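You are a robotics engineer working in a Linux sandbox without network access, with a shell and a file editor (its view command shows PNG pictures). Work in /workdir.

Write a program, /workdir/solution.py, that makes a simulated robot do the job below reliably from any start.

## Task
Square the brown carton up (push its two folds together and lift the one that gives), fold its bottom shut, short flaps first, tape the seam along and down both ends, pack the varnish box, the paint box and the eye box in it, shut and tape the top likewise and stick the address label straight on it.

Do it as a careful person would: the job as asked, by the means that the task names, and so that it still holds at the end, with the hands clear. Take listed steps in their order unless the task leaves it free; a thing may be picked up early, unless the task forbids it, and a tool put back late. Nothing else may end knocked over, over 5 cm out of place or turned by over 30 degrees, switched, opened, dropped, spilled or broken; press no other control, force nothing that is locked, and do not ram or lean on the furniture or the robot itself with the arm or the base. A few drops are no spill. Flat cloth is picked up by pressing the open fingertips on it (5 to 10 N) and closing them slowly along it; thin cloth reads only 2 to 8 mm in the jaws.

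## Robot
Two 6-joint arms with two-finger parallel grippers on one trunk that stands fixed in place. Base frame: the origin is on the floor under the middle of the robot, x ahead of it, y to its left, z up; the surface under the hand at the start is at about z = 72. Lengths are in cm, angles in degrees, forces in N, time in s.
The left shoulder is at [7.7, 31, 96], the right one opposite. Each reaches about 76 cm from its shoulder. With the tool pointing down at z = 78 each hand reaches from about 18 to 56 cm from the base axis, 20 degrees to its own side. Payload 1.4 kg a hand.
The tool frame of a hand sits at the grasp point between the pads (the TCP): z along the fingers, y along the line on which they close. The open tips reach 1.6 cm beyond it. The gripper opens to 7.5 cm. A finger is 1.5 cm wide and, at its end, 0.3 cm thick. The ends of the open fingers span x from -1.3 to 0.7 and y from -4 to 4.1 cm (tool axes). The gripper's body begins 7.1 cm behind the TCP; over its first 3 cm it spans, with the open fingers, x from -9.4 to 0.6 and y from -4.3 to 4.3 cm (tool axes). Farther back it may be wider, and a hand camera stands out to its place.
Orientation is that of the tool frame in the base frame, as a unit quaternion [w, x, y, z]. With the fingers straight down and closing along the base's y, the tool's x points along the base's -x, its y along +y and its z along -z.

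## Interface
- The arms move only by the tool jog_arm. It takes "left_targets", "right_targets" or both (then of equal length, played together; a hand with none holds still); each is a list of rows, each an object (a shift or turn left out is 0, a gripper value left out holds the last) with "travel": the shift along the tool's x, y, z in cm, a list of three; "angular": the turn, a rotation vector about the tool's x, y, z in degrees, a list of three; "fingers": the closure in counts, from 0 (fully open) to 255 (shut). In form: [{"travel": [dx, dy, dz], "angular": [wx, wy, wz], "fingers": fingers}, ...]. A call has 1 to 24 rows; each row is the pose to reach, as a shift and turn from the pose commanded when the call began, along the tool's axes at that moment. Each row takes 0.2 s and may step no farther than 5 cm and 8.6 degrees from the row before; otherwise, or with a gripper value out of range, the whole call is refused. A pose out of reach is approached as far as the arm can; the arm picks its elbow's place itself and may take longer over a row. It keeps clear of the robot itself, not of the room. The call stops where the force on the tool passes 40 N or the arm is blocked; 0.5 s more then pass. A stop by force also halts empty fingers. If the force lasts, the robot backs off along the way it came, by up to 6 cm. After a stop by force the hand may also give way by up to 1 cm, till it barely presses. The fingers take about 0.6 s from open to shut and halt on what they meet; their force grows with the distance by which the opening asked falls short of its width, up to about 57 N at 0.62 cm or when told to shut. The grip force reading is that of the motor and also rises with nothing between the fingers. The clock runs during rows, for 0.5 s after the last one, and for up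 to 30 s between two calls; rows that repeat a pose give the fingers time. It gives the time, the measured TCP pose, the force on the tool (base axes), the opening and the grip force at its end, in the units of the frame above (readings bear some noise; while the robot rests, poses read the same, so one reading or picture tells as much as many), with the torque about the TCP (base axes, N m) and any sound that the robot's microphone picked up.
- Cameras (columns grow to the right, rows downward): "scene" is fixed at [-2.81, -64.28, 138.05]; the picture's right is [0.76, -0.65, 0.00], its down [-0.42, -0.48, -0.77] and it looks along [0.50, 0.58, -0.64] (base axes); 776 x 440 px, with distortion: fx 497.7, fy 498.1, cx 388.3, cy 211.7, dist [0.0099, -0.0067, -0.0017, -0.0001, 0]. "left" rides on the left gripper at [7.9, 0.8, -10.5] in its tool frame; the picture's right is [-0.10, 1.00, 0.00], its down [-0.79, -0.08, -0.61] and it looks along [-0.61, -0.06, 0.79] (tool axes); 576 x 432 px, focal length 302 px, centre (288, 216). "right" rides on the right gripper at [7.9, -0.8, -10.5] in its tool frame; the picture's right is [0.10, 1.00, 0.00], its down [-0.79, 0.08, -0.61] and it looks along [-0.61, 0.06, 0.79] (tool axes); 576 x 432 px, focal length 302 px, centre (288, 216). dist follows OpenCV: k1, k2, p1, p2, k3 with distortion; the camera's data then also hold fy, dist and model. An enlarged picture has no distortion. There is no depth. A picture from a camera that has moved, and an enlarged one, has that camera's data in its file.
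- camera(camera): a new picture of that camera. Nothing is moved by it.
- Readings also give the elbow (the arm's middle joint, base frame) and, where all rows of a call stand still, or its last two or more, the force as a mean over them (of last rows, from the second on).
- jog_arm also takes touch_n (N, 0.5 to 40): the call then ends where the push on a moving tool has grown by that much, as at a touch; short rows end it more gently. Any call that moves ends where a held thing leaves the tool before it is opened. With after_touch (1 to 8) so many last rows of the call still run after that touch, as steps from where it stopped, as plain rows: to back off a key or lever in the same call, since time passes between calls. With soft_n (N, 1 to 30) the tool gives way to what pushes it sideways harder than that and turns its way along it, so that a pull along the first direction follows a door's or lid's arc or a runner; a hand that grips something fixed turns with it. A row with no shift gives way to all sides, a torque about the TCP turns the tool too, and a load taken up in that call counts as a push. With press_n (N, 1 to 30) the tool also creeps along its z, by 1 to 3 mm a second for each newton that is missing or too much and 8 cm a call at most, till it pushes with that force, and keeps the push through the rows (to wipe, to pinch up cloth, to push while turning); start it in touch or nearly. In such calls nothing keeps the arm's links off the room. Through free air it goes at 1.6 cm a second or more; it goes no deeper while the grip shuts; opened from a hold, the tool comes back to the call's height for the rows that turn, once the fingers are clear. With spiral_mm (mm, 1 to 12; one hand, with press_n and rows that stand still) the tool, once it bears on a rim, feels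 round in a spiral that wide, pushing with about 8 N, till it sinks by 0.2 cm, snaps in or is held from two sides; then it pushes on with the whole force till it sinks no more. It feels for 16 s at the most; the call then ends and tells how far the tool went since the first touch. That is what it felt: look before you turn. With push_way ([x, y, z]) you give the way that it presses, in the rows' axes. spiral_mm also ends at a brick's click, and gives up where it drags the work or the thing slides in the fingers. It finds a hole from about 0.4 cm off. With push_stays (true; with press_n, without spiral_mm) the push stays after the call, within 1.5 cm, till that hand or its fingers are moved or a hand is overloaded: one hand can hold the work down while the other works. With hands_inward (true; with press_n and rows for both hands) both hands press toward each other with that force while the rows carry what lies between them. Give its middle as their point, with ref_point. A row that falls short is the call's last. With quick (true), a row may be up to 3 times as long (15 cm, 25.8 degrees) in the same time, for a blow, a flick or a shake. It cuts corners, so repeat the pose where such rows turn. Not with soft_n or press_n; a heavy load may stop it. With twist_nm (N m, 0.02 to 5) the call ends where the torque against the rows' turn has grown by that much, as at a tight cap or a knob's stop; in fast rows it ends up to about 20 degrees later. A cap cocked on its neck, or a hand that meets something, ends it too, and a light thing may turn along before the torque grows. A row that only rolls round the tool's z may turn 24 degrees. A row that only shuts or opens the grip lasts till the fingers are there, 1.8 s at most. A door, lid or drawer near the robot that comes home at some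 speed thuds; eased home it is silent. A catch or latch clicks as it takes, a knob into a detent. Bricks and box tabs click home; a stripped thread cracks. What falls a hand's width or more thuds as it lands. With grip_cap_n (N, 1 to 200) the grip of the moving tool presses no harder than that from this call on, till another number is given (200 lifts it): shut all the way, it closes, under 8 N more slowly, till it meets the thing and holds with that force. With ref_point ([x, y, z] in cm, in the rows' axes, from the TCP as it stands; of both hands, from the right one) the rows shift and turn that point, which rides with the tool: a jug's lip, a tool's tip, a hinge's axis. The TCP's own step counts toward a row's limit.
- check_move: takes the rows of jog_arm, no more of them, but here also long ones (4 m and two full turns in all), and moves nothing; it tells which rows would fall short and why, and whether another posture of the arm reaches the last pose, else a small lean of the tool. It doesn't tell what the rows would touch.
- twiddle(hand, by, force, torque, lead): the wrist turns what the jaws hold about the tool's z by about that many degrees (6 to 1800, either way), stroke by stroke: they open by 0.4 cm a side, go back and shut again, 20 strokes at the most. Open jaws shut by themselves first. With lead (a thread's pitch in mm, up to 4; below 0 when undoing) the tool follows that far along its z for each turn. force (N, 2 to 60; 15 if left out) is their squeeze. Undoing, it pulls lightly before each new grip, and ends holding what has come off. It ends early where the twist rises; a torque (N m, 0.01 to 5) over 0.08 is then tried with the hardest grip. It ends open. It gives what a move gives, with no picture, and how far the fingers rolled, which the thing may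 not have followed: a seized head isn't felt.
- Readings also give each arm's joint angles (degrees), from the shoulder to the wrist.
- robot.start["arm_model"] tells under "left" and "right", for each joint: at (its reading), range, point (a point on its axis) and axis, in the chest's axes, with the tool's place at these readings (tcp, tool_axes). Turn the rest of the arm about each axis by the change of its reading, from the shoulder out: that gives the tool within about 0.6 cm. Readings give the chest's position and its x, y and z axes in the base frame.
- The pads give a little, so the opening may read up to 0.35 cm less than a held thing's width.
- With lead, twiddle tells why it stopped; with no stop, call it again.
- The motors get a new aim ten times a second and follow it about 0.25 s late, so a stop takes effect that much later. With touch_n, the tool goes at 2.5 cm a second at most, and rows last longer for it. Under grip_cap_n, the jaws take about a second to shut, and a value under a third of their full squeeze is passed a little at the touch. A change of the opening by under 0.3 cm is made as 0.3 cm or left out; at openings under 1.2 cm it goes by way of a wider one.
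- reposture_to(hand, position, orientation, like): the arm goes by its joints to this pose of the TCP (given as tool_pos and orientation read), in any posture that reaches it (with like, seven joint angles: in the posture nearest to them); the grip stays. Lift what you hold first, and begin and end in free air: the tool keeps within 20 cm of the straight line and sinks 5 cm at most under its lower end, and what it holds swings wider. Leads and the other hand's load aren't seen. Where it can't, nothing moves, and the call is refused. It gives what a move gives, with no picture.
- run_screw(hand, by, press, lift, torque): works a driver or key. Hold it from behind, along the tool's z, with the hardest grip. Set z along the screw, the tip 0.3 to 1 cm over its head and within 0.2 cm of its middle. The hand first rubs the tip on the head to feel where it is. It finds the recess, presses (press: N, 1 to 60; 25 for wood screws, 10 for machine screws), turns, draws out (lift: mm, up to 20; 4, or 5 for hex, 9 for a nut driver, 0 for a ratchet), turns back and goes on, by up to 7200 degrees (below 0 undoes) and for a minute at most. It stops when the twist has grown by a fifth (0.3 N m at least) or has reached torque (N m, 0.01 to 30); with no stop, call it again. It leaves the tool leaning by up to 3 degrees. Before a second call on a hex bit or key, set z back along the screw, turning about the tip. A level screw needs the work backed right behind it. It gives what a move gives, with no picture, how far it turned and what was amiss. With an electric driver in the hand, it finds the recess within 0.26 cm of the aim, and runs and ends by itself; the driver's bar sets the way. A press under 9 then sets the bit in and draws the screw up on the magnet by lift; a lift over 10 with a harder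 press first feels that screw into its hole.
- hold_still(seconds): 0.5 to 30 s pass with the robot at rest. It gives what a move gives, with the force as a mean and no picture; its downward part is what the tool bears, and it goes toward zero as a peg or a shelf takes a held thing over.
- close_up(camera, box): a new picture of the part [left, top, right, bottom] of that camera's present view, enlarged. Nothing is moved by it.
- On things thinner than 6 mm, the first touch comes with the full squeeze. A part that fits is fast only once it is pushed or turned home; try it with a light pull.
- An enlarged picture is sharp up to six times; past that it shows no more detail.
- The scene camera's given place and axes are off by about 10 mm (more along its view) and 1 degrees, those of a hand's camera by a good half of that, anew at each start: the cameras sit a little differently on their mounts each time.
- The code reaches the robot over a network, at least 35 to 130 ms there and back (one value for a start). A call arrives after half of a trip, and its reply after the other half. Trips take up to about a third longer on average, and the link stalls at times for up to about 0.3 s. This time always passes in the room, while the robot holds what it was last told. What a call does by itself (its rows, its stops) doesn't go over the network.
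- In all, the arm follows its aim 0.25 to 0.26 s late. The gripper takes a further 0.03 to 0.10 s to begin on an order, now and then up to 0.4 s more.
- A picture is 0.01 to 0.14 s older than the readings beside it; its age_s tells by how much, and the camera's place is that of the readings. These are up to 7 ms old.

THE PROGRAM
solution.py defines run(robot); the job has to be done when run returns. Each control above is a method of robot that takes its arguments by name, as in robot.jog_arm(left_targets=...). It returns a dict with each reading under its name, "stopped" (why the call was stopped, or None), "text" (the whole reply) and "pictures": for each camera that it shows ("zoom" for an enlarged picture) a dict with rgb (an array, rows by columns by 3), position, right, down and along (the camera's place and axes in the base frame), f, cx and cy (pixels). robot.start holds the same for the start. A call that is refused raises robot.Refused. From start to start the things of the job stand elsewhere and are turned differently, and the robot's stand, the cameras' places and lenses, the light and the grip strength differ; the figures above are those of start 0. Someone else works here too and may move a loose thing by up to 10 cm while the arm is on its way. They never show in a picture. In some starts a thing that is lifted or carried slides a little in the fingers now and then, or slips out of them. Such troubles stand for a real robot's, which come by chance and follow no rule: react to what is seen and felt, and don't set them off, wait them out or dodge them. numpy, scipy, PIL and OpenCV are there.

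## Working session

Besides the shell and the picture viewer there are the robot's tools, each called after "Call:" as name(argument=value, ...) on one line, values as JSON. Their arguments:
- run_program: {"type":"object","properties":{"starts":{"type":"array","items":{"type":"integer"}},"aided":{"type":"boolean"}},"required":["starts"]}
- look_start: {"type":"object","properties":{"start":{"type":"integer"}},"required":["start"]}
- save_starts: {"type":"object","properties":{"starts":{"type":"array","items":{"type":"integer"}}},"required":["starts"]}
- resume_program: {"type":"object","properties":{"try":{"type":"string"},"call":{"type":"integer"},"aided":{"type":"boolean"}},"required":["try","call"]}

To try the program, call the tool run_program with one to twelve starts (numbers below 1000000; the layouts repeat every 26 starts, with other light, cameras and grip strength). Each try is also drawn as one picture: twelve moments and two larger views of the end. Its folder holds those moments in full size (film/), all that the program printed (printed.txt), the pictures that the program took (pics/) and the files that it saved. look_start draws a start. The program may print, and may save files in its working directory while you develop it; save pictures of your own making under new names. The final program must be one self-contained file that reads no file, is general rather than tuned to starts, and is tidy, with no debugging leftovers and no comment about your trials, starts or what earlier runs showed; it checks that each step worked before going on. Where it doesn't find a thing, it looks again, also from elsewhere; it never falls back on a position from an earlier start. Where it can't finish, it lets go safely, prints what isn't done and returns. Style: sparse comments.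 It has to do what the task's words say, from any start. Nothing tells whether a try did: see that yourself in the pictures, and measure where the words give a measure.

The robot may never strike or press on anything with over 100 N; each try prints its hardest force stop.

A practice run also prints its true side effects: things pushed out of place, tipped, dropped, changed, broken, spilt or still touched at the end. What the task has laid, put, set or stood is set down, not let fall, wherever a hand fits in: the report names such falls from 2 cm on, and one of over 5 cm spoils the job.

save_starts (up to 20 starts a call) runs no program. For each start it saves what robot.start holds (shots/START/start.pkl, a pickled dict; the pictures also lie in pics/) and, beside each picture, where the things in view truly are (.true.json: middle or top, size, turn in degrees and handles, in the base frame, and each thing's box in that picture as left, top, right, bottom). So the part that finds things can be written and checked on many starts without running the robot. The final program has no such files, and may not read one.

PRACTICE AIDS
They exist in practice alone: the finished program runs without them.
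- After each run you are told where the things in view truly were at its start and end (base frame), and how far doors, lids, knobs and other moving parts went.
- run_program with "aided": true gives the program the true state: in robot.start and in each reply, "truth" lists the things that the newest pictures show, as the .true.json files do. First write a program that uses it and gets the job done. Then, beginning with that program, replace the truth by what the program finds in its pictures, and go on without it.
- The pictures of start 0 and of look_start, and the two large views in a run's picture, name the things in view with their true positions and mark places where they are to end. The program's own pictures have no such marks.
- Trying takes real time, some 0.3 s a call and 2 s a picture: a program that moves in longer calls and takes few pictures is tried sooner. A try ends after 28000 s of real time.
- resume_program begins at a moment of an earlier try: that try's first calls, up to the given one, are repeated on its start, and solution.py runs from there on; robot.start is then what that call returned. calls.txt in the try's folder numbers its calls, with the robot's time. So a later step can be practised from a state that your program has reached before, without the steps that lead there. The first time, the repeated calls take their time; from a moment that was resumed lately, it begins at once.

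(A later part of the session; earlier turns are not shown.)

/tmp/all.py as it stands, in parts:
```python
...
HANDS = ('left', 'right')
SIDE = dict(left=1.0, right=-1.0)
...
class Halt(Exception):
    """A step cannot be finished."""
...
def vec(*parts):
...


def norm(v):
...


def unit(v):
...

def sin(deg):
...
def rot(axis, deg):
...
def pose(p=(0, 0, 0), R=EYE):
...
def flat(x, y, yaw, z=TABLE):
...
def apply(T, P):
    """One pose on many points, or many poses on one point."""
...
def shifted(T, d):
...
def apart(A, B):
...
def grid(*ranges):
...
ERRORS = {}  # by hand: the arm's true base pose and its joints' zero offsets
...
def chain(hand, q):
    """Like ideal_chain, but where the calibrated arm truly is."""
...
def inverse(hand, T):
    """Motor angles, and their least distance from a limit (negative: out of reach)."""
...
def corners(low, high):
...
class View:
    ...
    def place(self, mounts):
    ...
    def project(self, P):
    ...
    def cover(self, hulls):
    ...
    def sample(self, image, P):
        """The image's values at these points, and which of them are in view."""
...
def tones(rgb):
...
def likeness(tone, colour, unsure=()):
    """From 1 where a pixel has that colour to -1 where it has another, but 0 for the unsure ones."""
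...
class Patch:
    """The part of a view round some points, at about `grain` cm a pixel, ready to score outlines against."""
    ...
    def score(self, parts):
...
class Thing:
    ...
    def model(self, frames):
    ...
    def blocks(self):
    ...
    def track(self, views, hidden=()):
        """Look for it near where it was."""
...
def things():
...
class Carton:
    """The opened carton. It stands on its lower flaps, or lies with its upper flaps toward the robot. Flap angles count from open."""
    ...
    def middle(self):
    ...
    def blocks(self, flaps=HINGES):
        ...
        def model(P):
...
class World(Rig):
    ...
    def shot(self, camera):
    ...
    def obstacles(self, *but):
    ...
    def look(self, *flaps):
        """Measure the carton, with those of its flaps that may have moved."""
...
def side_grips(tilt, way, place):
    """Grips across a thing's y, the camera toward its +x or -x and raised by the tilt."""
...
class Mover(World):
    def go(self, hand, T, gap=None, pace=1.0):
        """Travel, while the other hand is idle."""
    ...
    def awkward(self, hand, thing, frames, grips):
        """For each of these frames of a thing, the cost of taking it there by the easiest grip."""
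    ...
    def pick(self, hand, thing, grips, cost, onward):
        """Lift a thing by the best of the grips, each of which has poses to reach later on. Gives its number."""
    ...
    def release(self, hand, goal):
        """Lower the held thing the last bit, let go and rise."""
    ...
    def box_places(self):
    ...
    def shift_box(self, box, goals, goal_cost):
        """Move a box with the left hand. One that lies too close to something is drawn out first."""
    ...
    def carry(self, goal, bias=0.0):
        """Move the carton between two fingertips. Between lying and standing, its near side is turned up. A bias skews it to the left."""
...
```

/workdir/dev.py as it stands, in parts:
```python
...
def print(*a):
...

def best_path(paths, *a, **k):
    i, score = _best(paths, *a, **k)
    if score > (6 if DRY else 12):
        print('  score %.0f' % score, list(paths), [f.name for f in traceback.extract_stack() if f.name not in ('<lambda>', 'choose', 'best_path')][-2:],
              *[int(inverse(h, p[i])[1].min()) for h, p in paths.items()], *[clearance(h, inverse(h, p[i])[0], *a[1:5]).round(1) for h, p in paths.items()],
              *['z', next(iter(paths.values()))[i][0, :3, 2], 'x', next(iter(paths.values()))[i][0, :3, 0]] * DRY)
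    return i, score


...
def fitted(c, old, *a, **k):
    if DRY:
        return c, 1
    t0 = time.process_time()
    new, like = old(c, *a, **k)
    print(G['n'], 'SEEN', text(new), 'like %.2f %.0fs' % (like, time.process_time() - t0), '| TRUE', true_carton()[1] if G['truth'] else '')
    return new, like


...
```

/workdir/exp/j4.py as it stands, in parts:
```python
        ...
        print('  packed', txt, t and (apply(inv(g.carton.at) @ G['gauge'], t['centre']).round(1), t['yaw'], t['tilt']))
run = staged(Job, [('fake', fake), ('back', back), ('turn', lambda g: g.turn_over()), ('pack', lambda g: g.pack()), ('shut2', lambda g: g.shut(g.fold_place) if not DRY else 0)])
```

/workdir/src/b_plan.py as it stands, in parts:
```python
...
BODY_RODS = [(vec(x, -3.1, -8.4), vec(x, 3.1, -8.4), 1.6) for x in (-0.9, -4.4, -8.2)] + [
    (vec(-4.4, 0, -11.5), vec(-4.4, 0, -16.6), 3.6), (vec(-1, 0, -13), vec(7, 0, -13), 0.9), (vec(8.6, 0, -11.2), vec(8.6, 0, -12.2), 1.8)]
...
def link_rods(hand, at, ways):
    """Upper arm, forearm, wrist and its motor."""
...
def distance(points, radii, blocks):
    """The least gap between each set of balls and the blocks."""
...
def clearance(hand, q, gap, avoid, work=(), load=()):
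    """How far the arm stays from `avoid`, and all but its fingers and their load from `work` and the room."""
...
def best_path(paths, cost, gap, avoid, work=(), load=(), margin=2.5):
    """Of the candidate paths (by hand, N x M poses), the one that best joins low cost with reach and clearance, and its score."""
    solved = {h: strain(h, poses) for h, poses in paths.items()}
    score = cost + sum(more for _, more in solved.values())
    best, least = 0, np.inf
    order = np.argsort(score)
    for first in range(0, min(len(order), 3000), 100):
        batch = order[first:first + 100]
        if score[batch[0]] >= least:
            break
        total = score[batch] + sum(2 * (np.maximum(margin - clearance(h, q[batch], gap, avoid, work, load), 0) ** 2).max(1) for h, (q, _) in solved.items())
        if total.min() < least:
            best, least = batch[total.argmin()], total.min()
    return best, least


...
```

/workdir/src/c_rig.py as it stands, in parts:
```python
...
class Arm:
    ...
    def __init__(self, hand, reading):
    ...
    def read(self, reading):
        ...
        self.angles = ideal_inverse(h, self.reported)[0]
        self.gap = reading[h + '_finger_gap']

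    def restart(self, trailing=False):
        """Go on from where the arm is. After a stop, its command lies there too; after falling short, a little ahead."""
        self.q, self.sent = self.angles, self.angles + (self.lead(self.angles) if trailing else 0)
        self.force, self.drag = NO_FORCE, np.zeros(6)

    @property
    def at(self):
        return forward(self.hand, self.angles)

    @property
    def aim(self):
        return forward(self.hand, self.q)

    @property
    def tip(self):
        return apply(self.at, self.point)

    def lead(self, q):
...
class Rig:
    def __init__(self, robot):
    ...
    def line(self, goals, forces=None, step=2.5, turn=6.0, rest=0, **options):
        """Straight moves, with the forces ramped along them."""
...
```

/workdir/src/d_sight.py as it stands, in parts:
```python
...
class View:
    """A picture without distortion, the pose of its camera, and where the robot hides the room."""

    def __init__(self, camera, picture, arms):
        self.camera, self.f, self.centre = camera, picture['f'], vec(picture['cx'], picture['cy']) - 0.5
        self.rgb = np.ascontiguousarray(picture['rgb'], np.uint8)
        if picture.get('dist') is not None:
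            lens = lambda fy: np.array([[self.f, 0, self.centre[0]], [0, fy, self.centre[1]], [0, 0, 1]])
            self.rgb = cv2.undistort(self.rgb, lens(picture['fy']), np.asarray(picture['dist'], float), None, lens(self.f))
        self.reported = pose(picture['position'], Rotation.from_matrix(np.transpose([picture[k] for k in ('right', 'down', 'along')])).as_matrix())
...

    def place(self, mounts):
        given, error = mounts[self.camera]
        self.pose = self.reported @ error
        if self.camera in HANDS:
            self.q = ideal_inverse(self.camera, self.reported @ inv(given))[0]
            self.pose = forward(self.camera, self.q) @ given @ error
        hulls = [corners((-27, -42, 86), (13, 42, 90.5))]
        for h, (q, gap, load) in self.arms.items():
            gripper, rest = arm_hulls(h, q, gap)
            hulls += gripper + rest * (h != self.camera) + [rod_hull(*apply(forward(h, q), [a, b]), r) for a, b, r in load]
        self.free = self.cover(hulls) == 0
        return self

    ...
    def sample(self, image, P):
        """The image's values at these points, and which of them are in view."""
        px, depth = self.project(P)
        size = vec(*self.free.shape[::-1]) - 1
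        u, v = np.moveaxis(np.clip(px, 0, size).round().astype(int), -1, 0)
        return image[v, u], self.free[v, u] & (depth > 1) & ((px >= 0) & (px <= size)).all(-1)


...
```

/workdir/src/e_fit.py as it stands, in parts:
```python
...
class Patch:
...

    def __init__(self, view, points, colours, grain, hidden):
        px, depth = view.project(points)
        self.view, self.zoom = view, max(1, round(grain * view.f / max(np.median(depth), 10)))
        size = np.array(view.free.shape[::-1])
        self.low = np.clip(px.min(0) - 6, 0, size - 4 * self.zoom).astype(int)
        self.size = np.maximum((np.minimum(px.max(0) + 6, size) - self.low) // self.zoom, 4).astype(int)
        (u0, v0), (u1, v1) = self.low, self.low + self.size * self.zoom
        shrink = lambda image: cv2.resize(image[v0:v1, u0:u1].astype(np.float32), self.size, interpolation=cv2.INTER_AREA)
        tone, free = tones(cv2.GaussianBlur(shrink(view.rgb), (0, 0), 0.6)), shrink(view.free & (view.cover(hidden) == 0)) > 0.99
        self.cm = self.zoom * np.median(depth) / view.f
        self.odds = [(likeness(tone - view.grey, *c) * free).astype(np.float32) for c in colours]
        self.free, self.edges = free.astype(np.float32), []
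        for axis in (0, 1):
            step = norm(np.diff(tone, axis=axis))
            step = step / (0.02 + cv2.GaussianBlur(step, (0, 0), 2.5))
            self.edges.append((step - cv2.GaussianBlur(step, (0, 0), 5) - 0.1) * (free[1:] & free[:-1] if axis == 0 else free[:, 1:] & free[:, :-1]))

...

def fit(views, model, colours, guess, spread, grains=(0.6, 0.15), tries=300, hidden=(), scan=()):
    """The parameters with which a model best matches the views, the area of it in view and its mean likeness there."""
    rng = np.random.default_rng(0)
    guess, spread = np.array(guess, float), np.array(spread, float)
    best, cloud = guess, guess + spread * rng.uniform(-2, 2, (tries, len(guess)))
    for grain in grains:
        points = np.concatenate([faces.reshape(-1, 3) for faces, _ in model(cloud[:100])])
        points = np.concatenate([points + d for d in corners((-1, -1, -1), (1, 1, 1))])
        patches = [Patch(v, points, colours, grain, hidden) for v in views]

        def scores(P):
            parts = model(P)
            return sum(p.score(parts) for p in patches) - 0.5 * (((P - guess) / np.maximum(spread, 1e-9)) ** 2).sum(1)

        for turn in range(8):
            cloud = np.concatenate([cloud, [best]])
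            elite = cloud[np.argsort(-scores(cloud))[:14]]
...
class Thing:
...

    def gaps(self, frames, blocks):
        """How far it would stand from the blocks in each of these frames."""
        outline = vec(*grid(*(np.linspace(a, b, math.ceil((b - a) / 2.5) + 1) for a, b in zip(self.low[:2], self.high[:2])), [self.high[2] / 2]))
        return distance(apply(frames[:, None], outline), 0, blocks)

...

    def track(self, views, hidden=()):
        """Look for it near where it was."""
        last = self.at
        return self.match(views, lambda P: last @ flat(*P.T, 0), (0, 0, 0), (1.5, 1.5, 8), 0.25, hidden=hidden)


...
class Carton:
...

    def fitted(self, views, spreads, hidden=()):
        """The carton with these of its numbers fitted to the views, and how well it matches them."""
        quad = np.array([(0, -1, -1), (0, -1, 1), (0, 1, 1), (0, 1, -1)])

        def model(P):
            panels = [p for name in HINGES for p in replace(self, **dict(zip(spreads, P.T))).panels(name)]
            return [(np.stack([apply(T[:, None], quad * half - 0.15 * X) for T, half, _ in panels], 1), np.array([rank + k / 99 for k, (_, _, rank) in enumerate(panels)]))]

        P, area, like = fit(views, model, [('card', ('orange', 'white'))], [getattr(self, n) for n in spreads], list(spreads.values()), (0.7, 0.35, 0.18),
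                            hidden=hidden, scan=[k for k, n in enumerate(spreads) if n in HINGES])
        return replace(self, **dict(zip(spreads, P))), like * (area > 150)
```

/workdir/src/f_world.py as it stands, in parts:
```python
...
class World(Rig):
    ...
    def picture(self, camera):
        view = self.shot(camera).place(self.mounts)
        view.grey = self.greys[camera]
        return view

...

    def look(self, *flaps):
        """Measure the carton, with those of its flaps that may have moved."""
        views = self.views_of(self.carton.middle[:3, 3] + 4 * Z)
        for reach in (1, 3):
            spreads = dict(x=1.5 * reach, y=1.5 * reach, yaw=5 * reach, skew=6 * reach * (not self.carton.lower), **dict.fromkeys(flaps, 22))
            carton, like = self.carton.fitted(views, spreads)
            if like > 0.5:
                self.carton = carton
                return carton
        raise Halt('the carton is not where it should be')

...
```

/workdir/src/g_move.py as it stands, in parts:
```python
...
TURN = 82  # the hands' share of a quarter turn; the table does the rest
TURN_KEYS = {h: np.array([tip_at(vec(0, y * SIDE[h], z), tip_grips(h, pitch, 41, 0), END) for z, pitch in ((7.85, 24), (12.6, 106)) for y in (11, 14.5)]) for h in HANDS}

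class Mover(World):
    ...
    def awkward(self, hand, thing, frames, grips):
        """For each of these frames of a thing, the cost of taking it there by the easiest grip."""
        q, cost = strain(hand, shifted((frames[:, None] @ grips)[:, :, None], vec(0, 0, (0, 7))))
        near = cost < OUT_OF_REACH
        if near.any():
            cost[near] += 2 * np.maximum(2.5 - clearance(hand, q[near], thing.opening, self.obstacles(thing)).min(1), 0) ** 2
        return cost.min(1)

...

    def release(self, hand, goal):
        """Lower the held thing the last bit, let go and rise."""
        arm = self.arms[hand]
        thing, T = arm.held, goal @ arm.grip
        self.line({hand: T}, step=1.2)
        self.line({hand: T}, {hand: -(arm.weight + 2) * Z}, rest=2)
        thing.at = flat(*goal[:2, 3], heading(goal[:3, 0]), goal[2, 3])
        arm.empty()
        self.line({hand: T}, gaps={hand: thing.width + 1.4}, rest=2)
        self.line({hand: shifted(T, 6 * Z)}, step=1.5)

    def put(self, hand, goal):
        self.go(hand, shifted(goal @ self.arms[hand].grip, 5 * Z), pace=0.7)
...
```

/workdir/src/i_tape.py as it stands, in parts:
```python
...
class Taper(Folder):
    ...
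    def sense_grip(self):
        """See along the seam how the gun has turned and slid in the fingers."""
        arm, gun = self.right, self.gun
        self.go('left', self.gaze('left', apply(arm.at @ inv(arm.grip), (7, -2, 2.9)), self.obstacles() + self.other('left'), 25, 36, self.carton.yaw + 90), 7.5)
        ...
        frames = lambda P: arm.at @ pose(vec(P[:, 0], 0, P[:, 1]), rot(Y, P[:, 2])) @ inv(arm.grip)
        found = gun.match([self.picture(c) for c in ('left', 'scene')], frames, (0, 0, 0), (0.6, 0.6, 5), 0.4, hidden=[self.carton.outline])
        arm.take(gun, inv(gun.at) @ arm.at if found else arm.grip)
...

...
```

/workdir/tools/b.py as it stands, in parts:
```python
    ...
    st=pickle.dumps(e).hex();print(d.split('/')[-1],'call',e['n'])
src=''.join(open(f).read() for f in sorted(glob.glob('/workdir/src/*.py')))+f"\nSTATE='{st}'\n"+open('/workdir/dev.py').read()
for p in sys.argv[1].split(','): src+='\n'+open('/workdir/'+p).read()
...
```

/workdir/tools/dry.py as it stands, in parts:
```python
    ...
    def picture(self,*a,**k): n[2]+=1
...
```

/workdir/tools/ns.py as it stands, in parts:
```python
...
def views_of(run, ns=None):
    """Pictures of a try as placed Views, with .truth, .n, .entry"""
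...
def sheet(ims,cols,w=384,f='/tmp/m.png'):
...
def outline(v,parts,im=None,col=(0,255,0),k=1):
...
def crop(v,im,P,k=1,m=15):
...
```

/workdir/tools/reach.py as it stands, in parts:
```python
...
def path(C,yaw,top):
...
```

```bash
cd /workdir && cat > /tmp/t1.py <<'EOF'
import sys,re; sys.path.insert(0,'/workdir/tools')
from ns import *
T=things();c=Carton(37,-15,0,lower=90);box=T['varnish box']
for tilt in (0,10,15,20,25,30,40):
  best=[]
  for y in np.arange(-5,5.1,.5):
    P=c.at@pose(vec(0,y,1),rot(Z,90))@side_grips(tilt,1,vec(0,0,3.2));q=inverse('right',P)[0];Tt,at,ways=chain('right',q)
    rods=[(apply(Tt,a),apply(Tt,b),r) for a,b,r in BODY_RODS]+link_rods('right',at,ways)
    d=np.array([min(distance(np.linspace(a,b,9)+dz*Z,r,c.blocks()) for dz in (0,3,6,9)) for a,b,r in rods]);best.append((d.min(),y,d))
  print(tilt,*max(best,key=lambda b:b[0])[1:])
EOF
python3 /tmp/t1.py; python3 - <<'EOF'
import cv2,numpy as np
a=cv2.imread('/workdir/runs/067_start39/film/07_682s.png');b=cv2.imread('/workdir/runs/067_start39/film/01_436s.png');print(a.shape)
h,w=a.shape[:2]
cv2.imwrite('/tmp/m.png',np.hstack([cv2.resize(a[int(h*.55):,int(w*.5):],None,fx=2,fy=2),cv2.resize(b[int(h*.35):int(h*.35)+h-int(h*.55),int(w*.5):],None,fx=2,fy=2)]))
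EOF
```

```text
0 0.0 [2.8  2.8  0.7  2.5  2.6  0.1  5.4  6.   3.35 0.05]
10 2.5 [ 2.8   2.8   1.87  2.49  2.54 -0.32  5.4   6.    2.62 -0.51]
15 4.0 [ 2.8   2.8   2.8   2.56  2.38 -0.71  5.4   6.    2.56 -0.87]
20 5.0 [ 2.8   2.8   2.8   2.14  2.71 -0.54  5.4   5.81  2.14 -1.26]
25 -5.0 [-0.47  0.04  3.48 -0.65 -0.89  5.7   5.4   4.93  1.52  1.72]
30 -4.5 [-0.58  0.01  3.3  -0.44 -0.8   5.71  5.4   4.52  2.13  2.33]
40 -3.5 [-0.69 -0.23  2.68 -0.24 -0.72  4.16  5.4   3.8   3.06  3.26]
(400, 640, 3)
```

View /tmp/m.png

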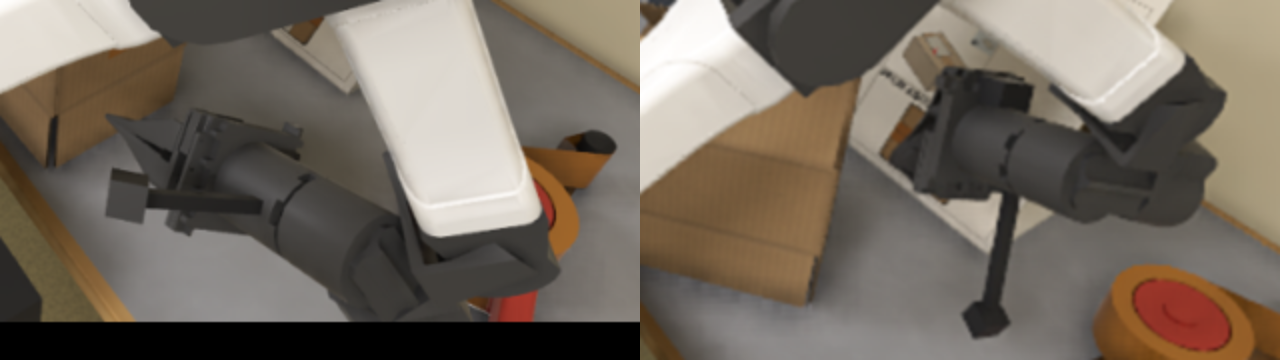

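```bash
cd /workdir && cat > /tmp/t1.py <<'EOF'
import sys,re; sys.path.insert(0,'/workdir/tools')
from ns import *
ims=[]
V=[v for r in ('067','066','061_start39','061_start28') for v in views_of(r) if v.camera=='scene' and hasattr(v,'pose')]
c=[]
for v in V:
  ERRORS.update(v.entry['errors'])
  for h in HANDS:
    T,at,ways=chain(h,v.arms[h][0]);out=SIDE[h]*ways[4];px,d=v.project(at[4]);
    if 60<px[0]<716 and 50<px[1]<400: c.append((abs(unit(at[4]-v.pose[:3,3])@out),d,v,h,T,at,ways))
c.sort(key=lambda x:x[0]+x[1]/300);seen=[]
for _,d,v,h,T,at,ways in c:
    if any(norm(at[4]-s)<3 for s in seen): continue
    seen.append(at[4]);k=4;im=cv2.resize((255*(v.rgb/255)**0.5).astype(np.uint8),None,fx=k,fy=k,interpolation=cv2.INTER_CUBIC)
    rods=[(apply(T,a),apply(T,b),r) for a,b,r in BODY_RODS[3:]]+link_rods(h,at,ways)[2:]
    for a,b,r in rods:
        for p in (a,b):
            px,dd=v.project(p);cv2.circle(im,tuple(((px+.5)*k).round().astype(int).tolist()),int(r*v.f/dd*k),(0,255,0),1,cv2.LINE_AA)
    ims.append(crop(v,im,np.array([at[4]+10*SIDE[h]*ways[4],at[3],T[:3,3]]),k))
    if len(ims)==6: break
sheet(ims,3,420)
EOF
python3 /tmp/t1.py
```

```text
(no output)
```

View /tmp/m.png

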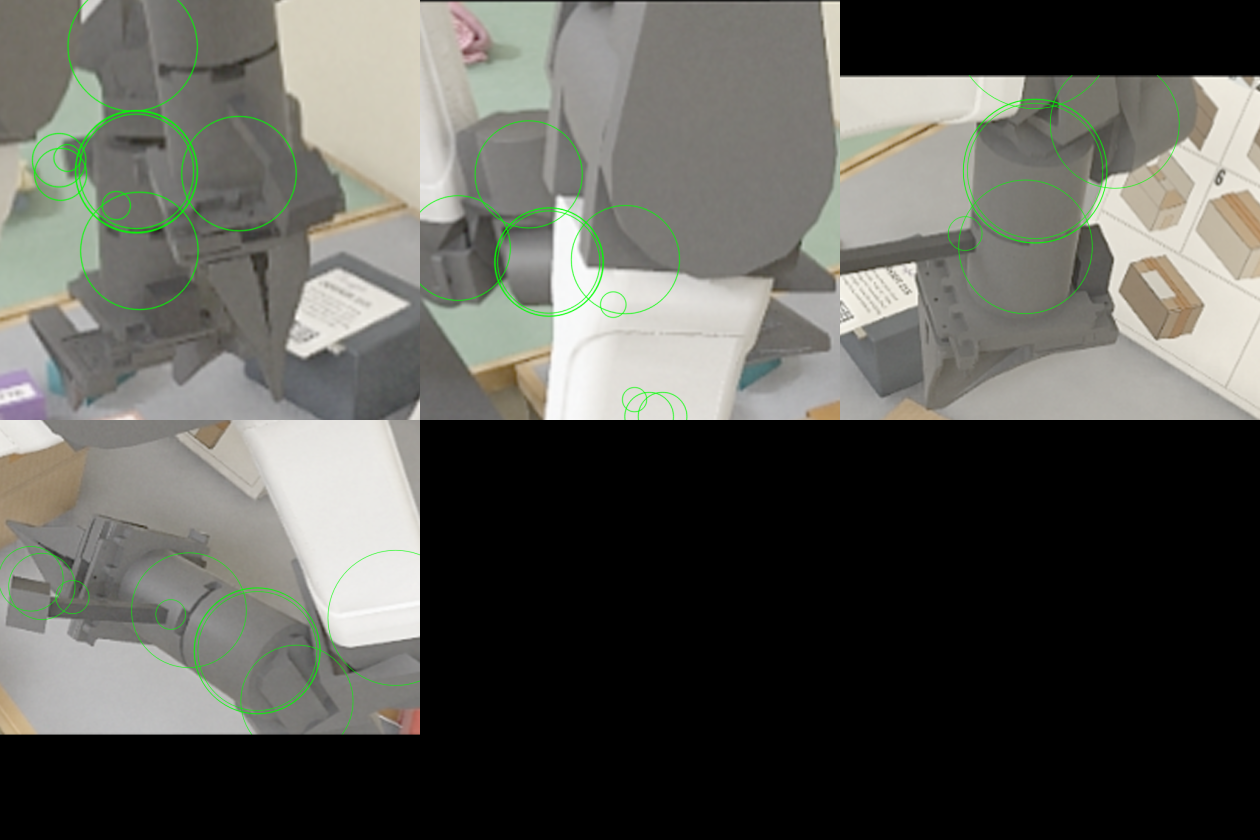

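```bash
cd /workdir && cat > /tmp/t1.py <<'EOF'
import sys; sys.path.insert(0,'/workdir/tools')
from ns import *
V=[v for v in views_of('066') if v.n>=394]
T=things(); b=T['varnish box']; b.at=V[2].entry['things']['varnish box']; print(b.at[:2,3], V[2].entry['carton'])
true=V[0].entry['G']['gauge']@flat(43.6,3.2,-130)
print([(v.n,v.camera) for v in V])
sheet([outline(v,b.model(lambda P:true[None])(None),outline(v,b.model(lambda P:b.at[None])(None)),(255,0,0))//(2-v.free[...,None]).astype(np.uint8) for v in [V[0],V[3],V[4],V[6],V[9],V[10]]],3,480)
for v in V[3:]:
    P=apply(true,vec(*grid(np.arange(-5,5.1,.5),np.arange(-2,2.1,.5),[4.3])));t,ok=v.sample(tones(v.rgb)-v.grey,P)
    if ok.any(): print(v.n,ok.mean(),np.median(t[ok],0),likeness(t[ok],*b.colours[0]).mean())
EOF
python3 /tmp/t1.py
```

```text
[41.45  8.56] {'x': np.float64(42.5), 'y': np.int64(-19), 'yaw': np.int64(-6), 'skew': 0.0, 'near': 0.0, 'far': 0.0, 'left': 0.0, 'right': 0.0, 'lower': 90, 'lying': False}
[(394, 'left'), (395, 'right'), (396, 'scene'), (399, 'left'), (400, 'scene'), (401, 'scene'), (404, 'left'), (407, 'right'), (410, 'right'), (413, 'left'), (416, 'left'), (419, 'left'), (422, 'left'), (425, 'right')]
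399 0.6878306878306878 [ 0.24  0.4  -0.27] 0.5242492
400 1.0 [ 0.2  -0.32 -0.53] -0.97620386
401 1.0 [ 0.2  -0.32 -0.53] -0.97616607
404 0.9312169312169312 [ 0.17  0.24 -0.23] 0.54297453
410 1.0 [ 0.19 -0.31 -0.2 ] -1.0
413 1.0 [ 0.19  0.29 -0.28] 0.602027
416 0.582010582010582 [ 0.25  0.38 -0.42] 0.6582346
419 0.17989417989417988 [ 0.16  0.33 -0.28] 0.45959333
422 0.5185185185185185 [0.06 0.05 0.1 ] 0.19781443
```

View /tmp/m.png

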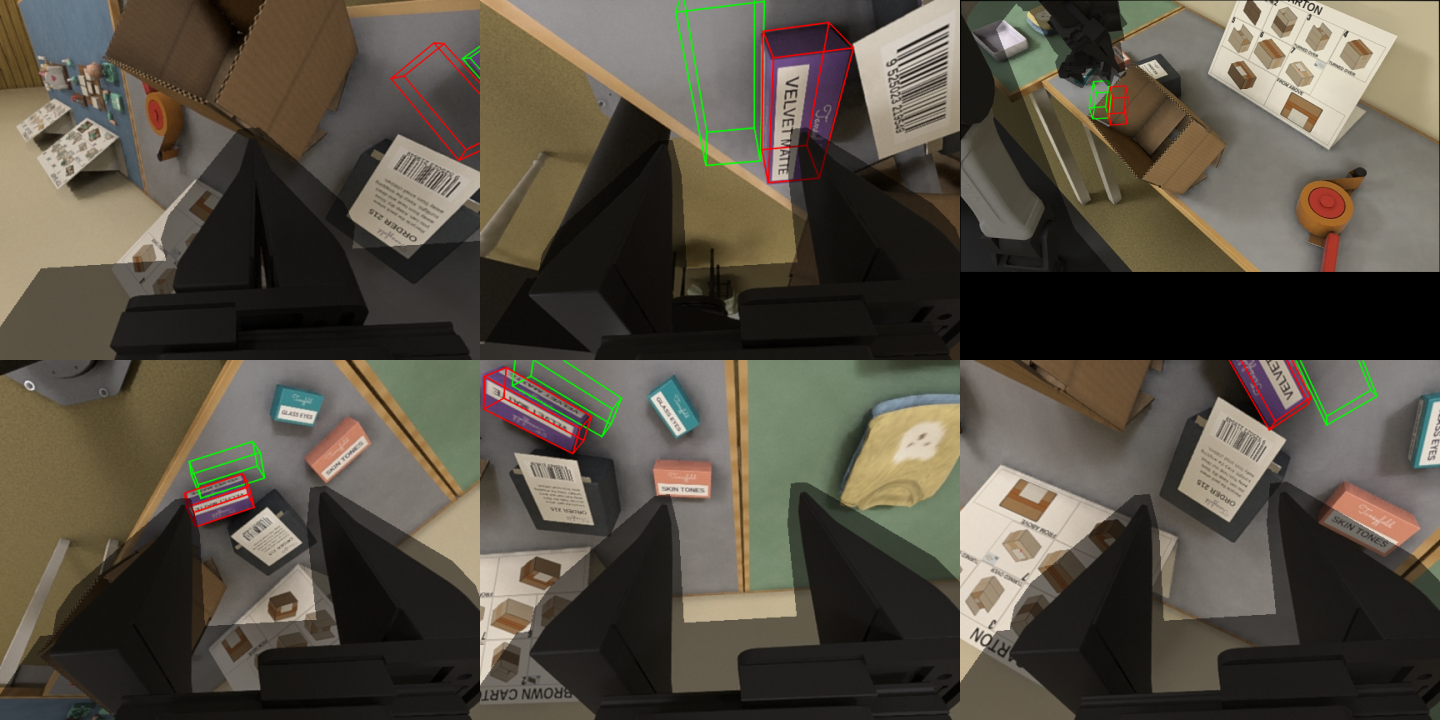

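```bash
cd /workdir && cat > tools/ed.py <<'EOF'
def sub(f,a,b,n=1):
    f=f if '/' in f or f=='dev.py' else __import__('glob').glob('/workdir/src/'+f+'_*')[0]
    s=open(f).read(); assert s.count(a)==n,(f,a[:80],s.count(a)); open(f,'w').write(s.replace(a,b))
def cut(f,a,b,new):
    """replace from the start of a up to (not including) b; b=None: to the end"""
    f=f if '/' in f or f=='dev.py' else __import__('glob').glob('/workdir/src/'+f+'_*')[0]
    s=open(f).read(); assert s.count(a)==1,(f,a,s.count(a)); i=s.index(a); j=len(s) if b is None else s.index(b,i+1)
    open(f,'w').write(s[:i]+new+s[j:])
EOF
PYTHONPATH=tools python3 - <<'EOF'
from ed import *
sub('d',"def place(self, mounts):","def place(self, mounts, screens=()):")
sub('d',"""        self.free = self.cover(hulls) == 0
        return self""","""        self.free, self.screen = self.cover(hulls) == 0, np.full(self.rgb.shape[:2], np.inf, np.float32)
        for P in screens:
            self.screen = np.where(self.cover([P]), np.minimum(self.screen, self.project(P.mean(0))[1] + 6), self.screen)
        return self""")
sub('d',"self.free[v, u] & (depth > 1)","self.free[v, u] & (depth > 1) & (depth < self.screen[v, u])")
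sub('d','''"""A picture without distortion, the pose of its camera, and where the robot hides the room."""''','''"""A picture without distortion, the pose of its camera, where the robot hides the room, and from what depth on big things do."""''')
sub('e',"def __init__(self, view, points, colours, grain, hidden):","def __init__(self, view, points, colours, grain):")
sub('e',"shrink(view.free & (view.cover(hidden) == 0))","shrink(view.free & (view.screen > np.median(depth)))")
sub('e',"tries=300, hidden=(), scan=()):","tries=300, scan=()):")
sub('e',"Patch(v, points, colours, grain, hidden)","Patch(v, points, colours, grain)")
sub('e',"def track(self, views, hidden=()):","def track(self, views):")
sub('e',"0.25, hidden=hidden)","0.25)")
sub('e',"""    def fitted(self, views, spreads, hidden=()):
        \"\"\"The carton with these of its numbers fitted to the views, and how well it matches them.\"\"\"""","""    def fitted(self, views, spreads):
        \"\"\"The carton with these of its numbers fitted to the views, its mean likeness there and its area in view.\"\"\"""")
sub('e',"hidden=hidden, scan=[k","scan=[k")
sub('e',"like * (area > 150)","like * (area > 150), area")
sub('e',"""    def gaps(self, frames, blocks):""","""    @property
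    def outline(self):
        return apply(self.at, corners(self.low, self.high))

    def gaps(self, frames, blocks):""")
sub('i',"0.4, hidden=[self.carton.outline])","0.4)")
sub('f',"view = self.shot(camera).place(self.mounts)","view = self.shot(camera).place(self.mounts, [t.outline for t in (self.carton, self.feeder) if t and t.at is not None])")
cut('f',"    def look(self, *flaps):",None,'''    def look(self, *flaps, rivals=()):
        """Measure the carton, with those of its flaps that may have moved. It may also stand as one of the rivals."""
        for reach in (1, 2, 3.5):
            if reach != 2:
                views = self.views_of(self.carton.middle[:3, 3] + 4 * Z)
            spreads = dict(x=1.5 * reach, y=1.5 * reach, yaw=5 * reach, **dict.fromkeys(flaps, 22))
            if not self.carton.lower and self.carton.near < 80:
                spreads.update(skew=6 * reach)
            carton, like, _ = max((c.fitted(views, spreads) for c in (self.carton, *rivals)), key=lambda found: found[1] * found[2])
            moved = apart(carton.at, self.carton.at)[0]
            if like > 0.5:
                self.carton = carton
                if moved < 2.5 * reach:
                    return carton
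        if like > 0.5:
            return carton
        raise Halt('the carton is not where it should be')

    def glance(self):
        """Follow a small move of the carton with the cameras where they are. True if it has hardly moved."""
        last = self.carton
        carton, like, _ = last.fitted([self.picture(c) for c in (*HANDS, 'scene')], dict(x=2, y=2, yaw=4))
        if like > 0.5:
            self.carton = carton
        return norm(vec(*apart(self.carton.at, last.at)) / (1.5, 6)) < 1
''')
sub('g',"for z, pitch in ((7.85, 24), (12.6, 106)) for y","for z, pitch in ((7.85, 24), (12.6, 106), (11.6, 24), (6.3, 106)) for y")
sub('dev.py',"        return c, 1\n","        return c, 1, 1\n")
sub('dev.py',"new, like = old(c, *a, **k)","new, like, area = old(c, *a, **k)")
sub('dev.py',"'like %.2f %.0fs' % (like, time.process_time() - t0)","'like %.2f/%.0f' % (like, area * like)")
sub('dev.py',"    return new, like\n","    return new, like, area\n")
EOF
cat > src/j_pack.py <<'EOF'


# ----------------------------------------------------------------- packing

# Where each box goes: across the carton, and how high it lies. The eye box lies on the paint box.
PLACES = {'varnish box': (3.6, 0.7), 'paint box': (-3.2, 0.7), 'eye box': (-3.0, 3.9)}


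class Packer(Taper):
    def turn_over(self):
        for _ in range(5):
            before = self.carton
            if before.lower and not before.lying:
                return
            self.carry(Carton(**self.fold_place, lower=90, lying=not before.lying))
            self.look(rivals=[before])
        raise Halt('the carton does not turn over')

    def hand_over(self, box):
        """Lay a box where the right hand can take it, if it does not lie so."""
        strained = lambda frames: self.awkward('right', box, frames, side_grips(vec(10, 10, 15, 15), vec(-1, 1, -1, 1), vec(0, 0, box.grip_height)))
        for _ in range(3):
            if strained(box.at[None])[0] < 4:
                return
            goals, cost = self.box_places()
            self.shift_box(box, goals, cost + apart(goals, box.at)[0] / 20 + 4 * strained(goals))

    def pack_box(self, box):
        self.hand_over(box)
        (x, z), c = PLACES[box.name], self.carton
        tilt, way, y, lean = grid(np.arange(0, 21, 5), (-1, 1), np.arange(-3.5, 3.6, 0.5), np.arange(-12, 13, 4))
        grips = side_grips(tilt, way, vec(0, 0, box.grip_height))
        held = lambda x, z, lean: pose(vec(x, y, z), rot(Y, lean) @ rot(Z, -90 * way))
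        goals = held(x, z + box.high[1] * np.abs(sin(lean)), lean)
        way_in = np.stack([held(0, 20, -22), held(x / 2, 13, -12), held(x, 9, lean), shifted(goals, 2.5 * Z), goals], 1) @ grips[:, None]
        room = clearance('right', inverse('right', c.at @ way_in)[0], box.width + 1, [], c.blocks()).min(1)
        cost = 6 * np.maximum(2 - room, 0) ** 2 + (lean / 12) ** 2 + ((tilt - 12) / 10) ** 2
        i = self.pick('right', box, grips, cost, c.at @ way_in)
        print('  pack', tilt[i], way[i], y[i], lean[i], room[i].round(1))
        self.go('right', c.at @ way_in[i, 0], pace=0.7)
        self.glance()
        at = self.carton.at
        for T in way_in[i, :4]:
            self.line({'right': at @ T}, step=1.2)
        self.release('right', at @ goals[i], 2.5)
        for T in way_in[i, 2::-1]:
            self.line({'right': at @ T}, step=1.5)
        self.picture('right')
        box.at = None

    def pack(self):
        for box in self.boxes:
            self.pack_box(box)
EOF
PYTHONPATH=tools python3 - <<'EOF'
from ed import *
sub('g',"def release(self, hand, goal):","def release(self, hand, goal, rise=6.0):")
sub('g',"""        self.line({hand: shifted(T, 6 * Z)}, step=1.5)

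    def put""","""        self.line({hand: shifted(T, rise * Z)}, step=1.5)

    def put""")
sub('b',"""total = score[batch] + sum(2 * (np.maximum(margin - clearance(h, q[batch], gap, avoid, work, load), 0) ** 2).max(1) for h, (q, _) in solved.items())""",
"""total = score[batch] + sum(crowding(clearance(h, q[batch], gap, avoid, work, load).min(1), margin) for h, (q, _) in solved.items())""")
sub('b',"def best_path(","""def crowding(room, margin):
    return 2 * np.maximum(margin - room, 0) ** 2 + 20 * np.maximum(0.3 - room, 0)


def best_path(""")
sub('g',"cost[near] += 2 * np.maximum(2.5 - clearance(hand, q[near], thing.opening, self.obstacles(thing)).min(1), 0) ** 2","cost[near] += crowding(clearance(hand, q[near], thing.opening, self.obstacles(thing)).min(1), 2.5)")
EOF
python3 tools/b.py exp/j4.py; python3 tools/dry.py 13,2,7,15,3,0 v | grep -v "^==\|release\|> carry" | cut -c1-170
```

```text
--- 13 calls 112 rows 875 pics 30 cpu 5
24 > pick left varnish box
34 > pick right varnish box
  score 23 ['right'] ['f', 'pick'] 21 [5.4 3.4 5.4 4.3 1.  0.5 0.5] z [ 0.04 -0.08 -1.  ] x [ 0.5  -0.86  0.09]
  pack 5 1 -0.5 -12 0.5
52 > pick left paint box
62 > pick right paint box
  score 68 ['right'] ['f', 'pick'] 3 [ 5.4  5.4  5.4  2.9  0.9 -0.3 -0.4] z [-0.04  0.08 -1.  ] x [-0.5   0.86  0.09]
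  pack 5 -1 -1.5 4 -0.4
82 > pick left eye box
92 > pick right eye box
  score 18 ['right'] ['f', 'pick'] 7 [5.4 5.4 5.4 2.2 1.3 1.1 0.7] z [-0.09  0.15 -0.98] x [-0.49  0.85  0.17]
  pack 10 -1 -2.0 8 0.7
--- 2 calls 119 rows 874 pics 20 cpu 8
  score 67 ['left', 'right'] ['fake', 'station'] 10 10 [1.8 1.8 5.4 5.4 5.2 5.4 0.4 1.2] [1.8 1.8 5.4 5.4 5.4 5.4 5.4 5.4] z [ 0.69 -0.66 -0.31] x [-0.41  0.   -0.91]
0 > pick left varnish box
36 > pick left varnish box
  score 107 ['left'] ['f', 'pick'] 23 [ 5.4  5.4 -0.3 -0.6] z [ 0.09 -0.15 -0.98] x [-0.49  0.85 -0.17]
48 > slide varnish box [42. -4.] {'left': array([[ 0. ,  0. ,  4.3],
       [ 0. , -1. ,  4.3],
       [ 0. ,  1. ,  4.3]])}
  score 19 ['left'] ['f', 'slide'] 5 [1.2 0.1 0.1 1.2] z [ 0.    0.17 -0.98] x [-0.34 -0.93 -0.16]
56 > slide varnish box [42. -4.] {'left': array([[ 0. ,  0. ,  4.3],
       [ 0. , -1. ,  4.3],
       [ 0. ,  1. ,  4.3]])}
  score 19 ['left'] ['f', 'slide'] 5 [1.2 0.1 0.1 1.2] z [ 0.    0.17 -0.98] x [-0.34 -0.93 -0.16]
63 > pick left varnish box
  score 105 ['left'] ['f', 'pick'] 20 [ 0.9 -0.6 -0.3 -0.6] z [-0.   -0.17 -0.98] x [ 0.    0.98 -0.17]
  lack 0.8 left ['f', 'pick', 'go']
74 > slide varnish box [42. -4.] {'left': array([[ 0. ,  0. ,  4.3],
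       [ 0. , -1. ,  4.3],
       [ 0. ,  1. ,  4.3]])}
  score 19 ['left'] ['f', 'slide'] 5 [1.2 0.1 0.1 1.2] z [ 0.    0.17 -0.98] x [-0.34 -0.93 -0.16]
82 > slide varnish box [42. -4.] {'left': array([[ 0. ,  0. ,  4.3],
       [ 0. , -1. ,  4.3],
       [ 0. ,  1. ,  4.3]])}
  score 19 ['left'] ['f', 'slide'] 5 [1.2 0.1 0.1 1.2] z [ 0.    0.17 -0.98] x [-0.34 -0.93 -0.16]
89 > pick left varnish box
  score 105 ['left'] ['f', 'pick'] 20 [ 0.9 -0.6 -0.3 -0.6] z [-0.   -0.17 -0.98] x [ 0.    0.98 -0.17]
  lack 0.8 left ['f', 'pick', 'go']
100 > pick right varnish box
  score 82 ['right'] ['f', 'pick'] 25 [-0.5 -1.3  5.4  4.9  1.5  0.2 -0.8] z [ 0.  0. -1.] x [-0. -1.  0.]
  pack 0 -1 0.5 -8 0.2
119 > pick left paint box
  score 253 ['left'] ['f', 'pick'] 4 [5.4 3.4 2.1 1.6] z [-0.09 -0.64 -0.77] x [ 0.1   0.76 -0.64]
HALT Halt('the left hand cannot reach its work') [('pack', 1697), ('pack_box', 1928), ('pack_box', 1673), ('hand_over', 1670), ('shift_box', 1213), ('shift', 1174), ('pic
--- 7 calls 130 rows 1027 pics 32 cpu 5
0 > pick left varnish box
38 > pick left varnish box
  score 16 ['left'] ['f', 'pick'] 30 [5.4 3.2 2.8 1.6] z [ 0.32  0.56 -0.77] x [-0.38 -0.66 -0.64]
48 > pick right varnish box
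  score 27 ['right'] ['f', 'pick'] 21 [3.4 1.5 5.4 4.3 1.  0.5 0.4] z [ 0.08 -0.04 -1.  ] x [ 0.86 -0.5   0.09]
  pack 5 -1 -0.5 -12 0.4
67 > pick left paint box
  score 26 ['left'] ['f', 'pick'] 56 [1.3 0.9 1.6 1.2] z [ 0.5  -0.06 -0.87] x [-0.86  0.11 -0.5 ]
79 > pick right paint box
  score 41 ['right'] ['f', 'pick'] 19 [2.7 1.1 5.4 3.6 1.4 0.1 0.1] z [ 0.  0. -1.] x [ 0.87 -0.5   0.  ]
  pack 0 1 0.0 4 0.1
99 > pick left eye box
110 > pick right eye box
  score 21 ['right'] ['f', 'pick'] 12 [5.4 4.2 5.4 2.2 1.3 1.1 0.5] z [ 0.15 -0.09 -0.98] x [ 0.85 -0.49  0.17]
  pack 10 -1 -2.0 8 0.5
--- 15 calls 115 rows 953 pics 30 cpu 4
0 > pick left varnish box
35 > pick right varnish box
  score 30 ['right'] ['f', 'pick'] 2 [2.1 2.1 5.4 4.3 1.  0.5 0.4] z [-0.04  0.08 -1.  ] x [-0.5   0.86  0.09]
  pack 5 -1 -0.5 -12 0.4
55 > pick left paint box
66 > pick right paint box
  score 41 ['right'] ['f', 'pick'] 7 [4.3 3.3 5.4 3.6 1.4 0.1 0.1] z [ 0.  0. -1.] x [ 0.87 -0.5   0.  ]
  pack 0 -1 0.0 4 0.1
85 > pick left eye box
96 > pick right eye box
  score 21 ['right'] ['f', 'pick'] 7 [5.4 5.4 5.4 2.2 1.3 1.1 0.5] z [ 0.15 -0.09 -0.98] x [ 0.85 -0.49  0.17]
  pack 10 -1 -2.0 8 0.5
--- 3 calls 103 rows 741 pics 22 cpu 4
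23 > pick left varnish box
33 > pick right varnish box
  score 24 ['right'] ['f', 'pick'] 8 [4.3 4.2 5.4 4.3 1.  0.5 0.5] z [-0.04  0.08 -1.  ] x [-0.5   0.86  0.09]
  pack 5 -1 -0.5 -12 0.5
52 > slide paint box [50.9  9.9] {'left': array([[ 0. ,  0. ,  3.2],
       [ 0. , -1. ,  3.2],
       [ 0. ,  1. ,  3.2]])}
59 > pick left paint box
69 > pick right paint box
  score 41 ['right'] ['f', 'pick'] 3 [5.3 5.3 5.4 3.6 1.4 0.1 0.1] z [ 0.  0. -1.] x [ 0.87 -0.5   0.  ]
  pack 0 1 0.0 4 0.1
88 > slide eye box [62.4  4.1] {'left': array([[ 0. ,  0. ,  2.8],
       [ 0. , -1. ,  2.8],
       [ 0. ,  1. ,  2.8]])}
96 > slide eye box [62.4  4.1] {'left': array([[ 0. ,  0. ,  2.8],
       [ 0. , -1. ,  2.8],
       [ 0. ,  1. ,  2.8]])}
103 > pick left eye box
  score 222 ['left'] ['f', 'pick'] -5 [3.4 1.8 4.6 3.7] z [ 0.45  0.22 -0.87] x [0.78 0.38 0.5 ]
HALT Halt('the left hand cannot reach its work') [('pack', 1697), ('pack_box', 1928), ('pack_box', 1673), ('hand_over', 1670), ('shift_box', 1213), ('shift', 1174), ('pic
--- 0 calls 114 rows 842 pics 30 cpu 4
25 > pick left varnish box
35 > pick right varnish box
  score 23 ['right'] ['f', 'pick'] 16 [5.4 4.1 5.4 4.3 1.  0.5 0.5] z [ 0.04 -0.08 -1.  ] x [ 0.5  -0.86  0.09]
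  pack 5 1 -0.5 -12 0.5
54 > pick left paint box
64 > pick right paint box
  score 39 ['right'] ['f', 'pick'] 9 [5.4 5.4 5.4 3.6 1.4 0.1 0.1] z [ 0.  0. -1.] x [ 0.87 -0.5   0.  ]
  pack 0 1 0.0 4 0.1
83 > pick left eye box
94 > pick right eye box
  score 18 ['right'] ['f', 'pick'] 8 [5.4 5.4 5.4 2.2 1.3 1.1 0.7] z [-0.09  0.15 -0.98] x [-0.49  0.85  0.17]
  pack 10 1 -2.0 8 0.7
```

```bash
cd /workdir && sed -i "s/('shut2', lambda g: g.shut(g.fold_place) if not DRY else 0)\])/('shut2', lambda g: g.shut(g.fold_place) if not DRY else 0), ('tape2', lambda g: g.tape()), ('back2', back)])/" exp/j4.py && python3 tools/b.py exp/j4.py 067_start39 turn
```

```text
067_start39 call 379
```

Call:
resume_program(try="067_start39", call=379, aided=true)

```text
start 39: the program ran to its end; ended at 1061 s after 219 calls; force stops 0; side effects: none; picture: runs/070_start39/film.png
truly, at the start (base frame, cm): varnish box middle [31.8, 23.4, 74.1], turned -7.0 degrees; brown carton inside top [31.9, -6.5, 79.8], turned -80.0 degrees; paint box middle [39.4, 12.9, 73.6], turned 85.0 degrees; eye box middle [43.6, 26.8, 73.4], turned -158.0 degrees; address label middle [57.8, 16.0, 79.5], turned -79.0 degrees; brown carton left bottom flap middle [27.4, -4.2, 72.8], turned to 0.0 degrees (shut 90.0, open 0.0); brown carton left wall middle [35.8, -2.8, 72.8], turned to 2.0 degrees (shut 90.0, open 0.0); brown carton front bottom flap middle [27.5, -7.2, 72.2], turned to 0.0 degrees (shut 90.0, open 0.0); brown carton left top flap middle [44.2, -1.3, 72.8], turned to 0.0 degrees (shut 90.0, open 0.0); brown carton back bottom flap middle [30.0, -22.0, 73.1], turned to 0.0 degrees (shut 90.0, open 0.0); brown carton back wall middle [38.8, -20.5, 73.1],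 turned to 178.0 degrees (shut 90.0, open 0.0); brown carton front top flap middle [45.1, -4.2, 72.2], turned to 0.0 degrees (shut 90.0, open 0.0); brown carton right bottom flap middle [30.9, -24.9, 72.4], turned to -0.0 degrees (shut 90.0, open 0.0); brown carton right wall middle [39.3, -23.5, 72.4], turned to 2.0 degrees (shut 90.0, open 0.0); brown carton back top flap middle [47.6, -19.0, 73.1], turned to 0.0 degrees (shut 90.0, open 0.0); brown carton right top flap middle [47.7, -22.1, 72.4], turned to -0.0 degrees (shut 90.0, open 0.0)
truly, at the end (base frame, cm): brown carton middle [43.3, -15.2, 77.2], turned -89.0 degrees; varnish box middle [40.3, -15.6, 74.9], turned 88.0 degrees; address label middle [57.8, 16.0, 79.5], turned -79.0 degrees; brown carton front top flap middle [43.4, -15.2, 86.1], turned to -1.1 degrees (shut 90.0, open 0.0); brown carton back top flap middle [30.5, -15.4, 85.1], turned to 42.1 degrees (shut 90.0, open 0.0); brown carton back wall middle [28.0, -15.4, 77.2], turned to 90.1 degrees (shut 90.0, open 0.0); brown carton left top flap middle [35.5, -8.4, 82.2], turned to 86.1 degrees (shut 90.0, open 0.0); brown carton left wall middle [35.5, -4.6, 77.2], turned to 89.9 degrees (shut 90.0, open 0.0); brown carton right top flap middle [35.8, -22.2, 82.2], turned to 86.2 degrees (shut 90.0, open 0.0); brown carton right wall middle [35.8, -26.0, 77.2], turned to 89.9 degrees (shut 90.0, open 0.0); brown carton right bottom flap middle [35.8, -22.2, 72.5], turned to 89.7 degrees (shut 90.0, open 0.0); leaflet middle [67.5, -14.8, 85.3], turned -89.0 degrees; label feeder middle [60.3, 16.5, 75.7], turned -79.0 degrees; red tape gun middle [52.9, -54.5, 74.9], turned 24.0 degrees
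truly, parts that move: brown carton left bottom flap turns from 90 (shut) to 0 (open) degrees: 0 at the start, 0 to 90 on the way, 89.7 at the end; brown carton left wall turns from 90 (shut) to 0 (open) degrees: 2 at the start, 2 to 89.9 on the way, 89.9 at the end; brown carton front bottom flap turns from 90 (shut) to 0 (open) degrees: 0 at the start, 0 to 90.3 on the way, 90 at the end; brown carton left top flap turns from 90 (shut) to 0 (open) degrees: 0 at the start, -3.6 to 107.8 on the way, 86.1 at the end; brown carton back bottom flap turns from 90 (shut) to 0 (open) degrees: 0 at the start, 0 to 90.3 on the way, 90.1 at the end; brown carton back wall turns from 90 (shut) to 0 (open) degrees: 178 at the start, 90.1 to 178 on the way, 90.1 at the end; brown carton front top flap turns from 90 (shut) to 0 (open) degrees: 0 at the start, -1.1 to 0.6 on the way, -1.1 at the end; brown carton right bottom flap turns from 90 (shut) to 0 (open) degrees: -0 at the start, -0 to 90 on the way, 89.7 at the end
```

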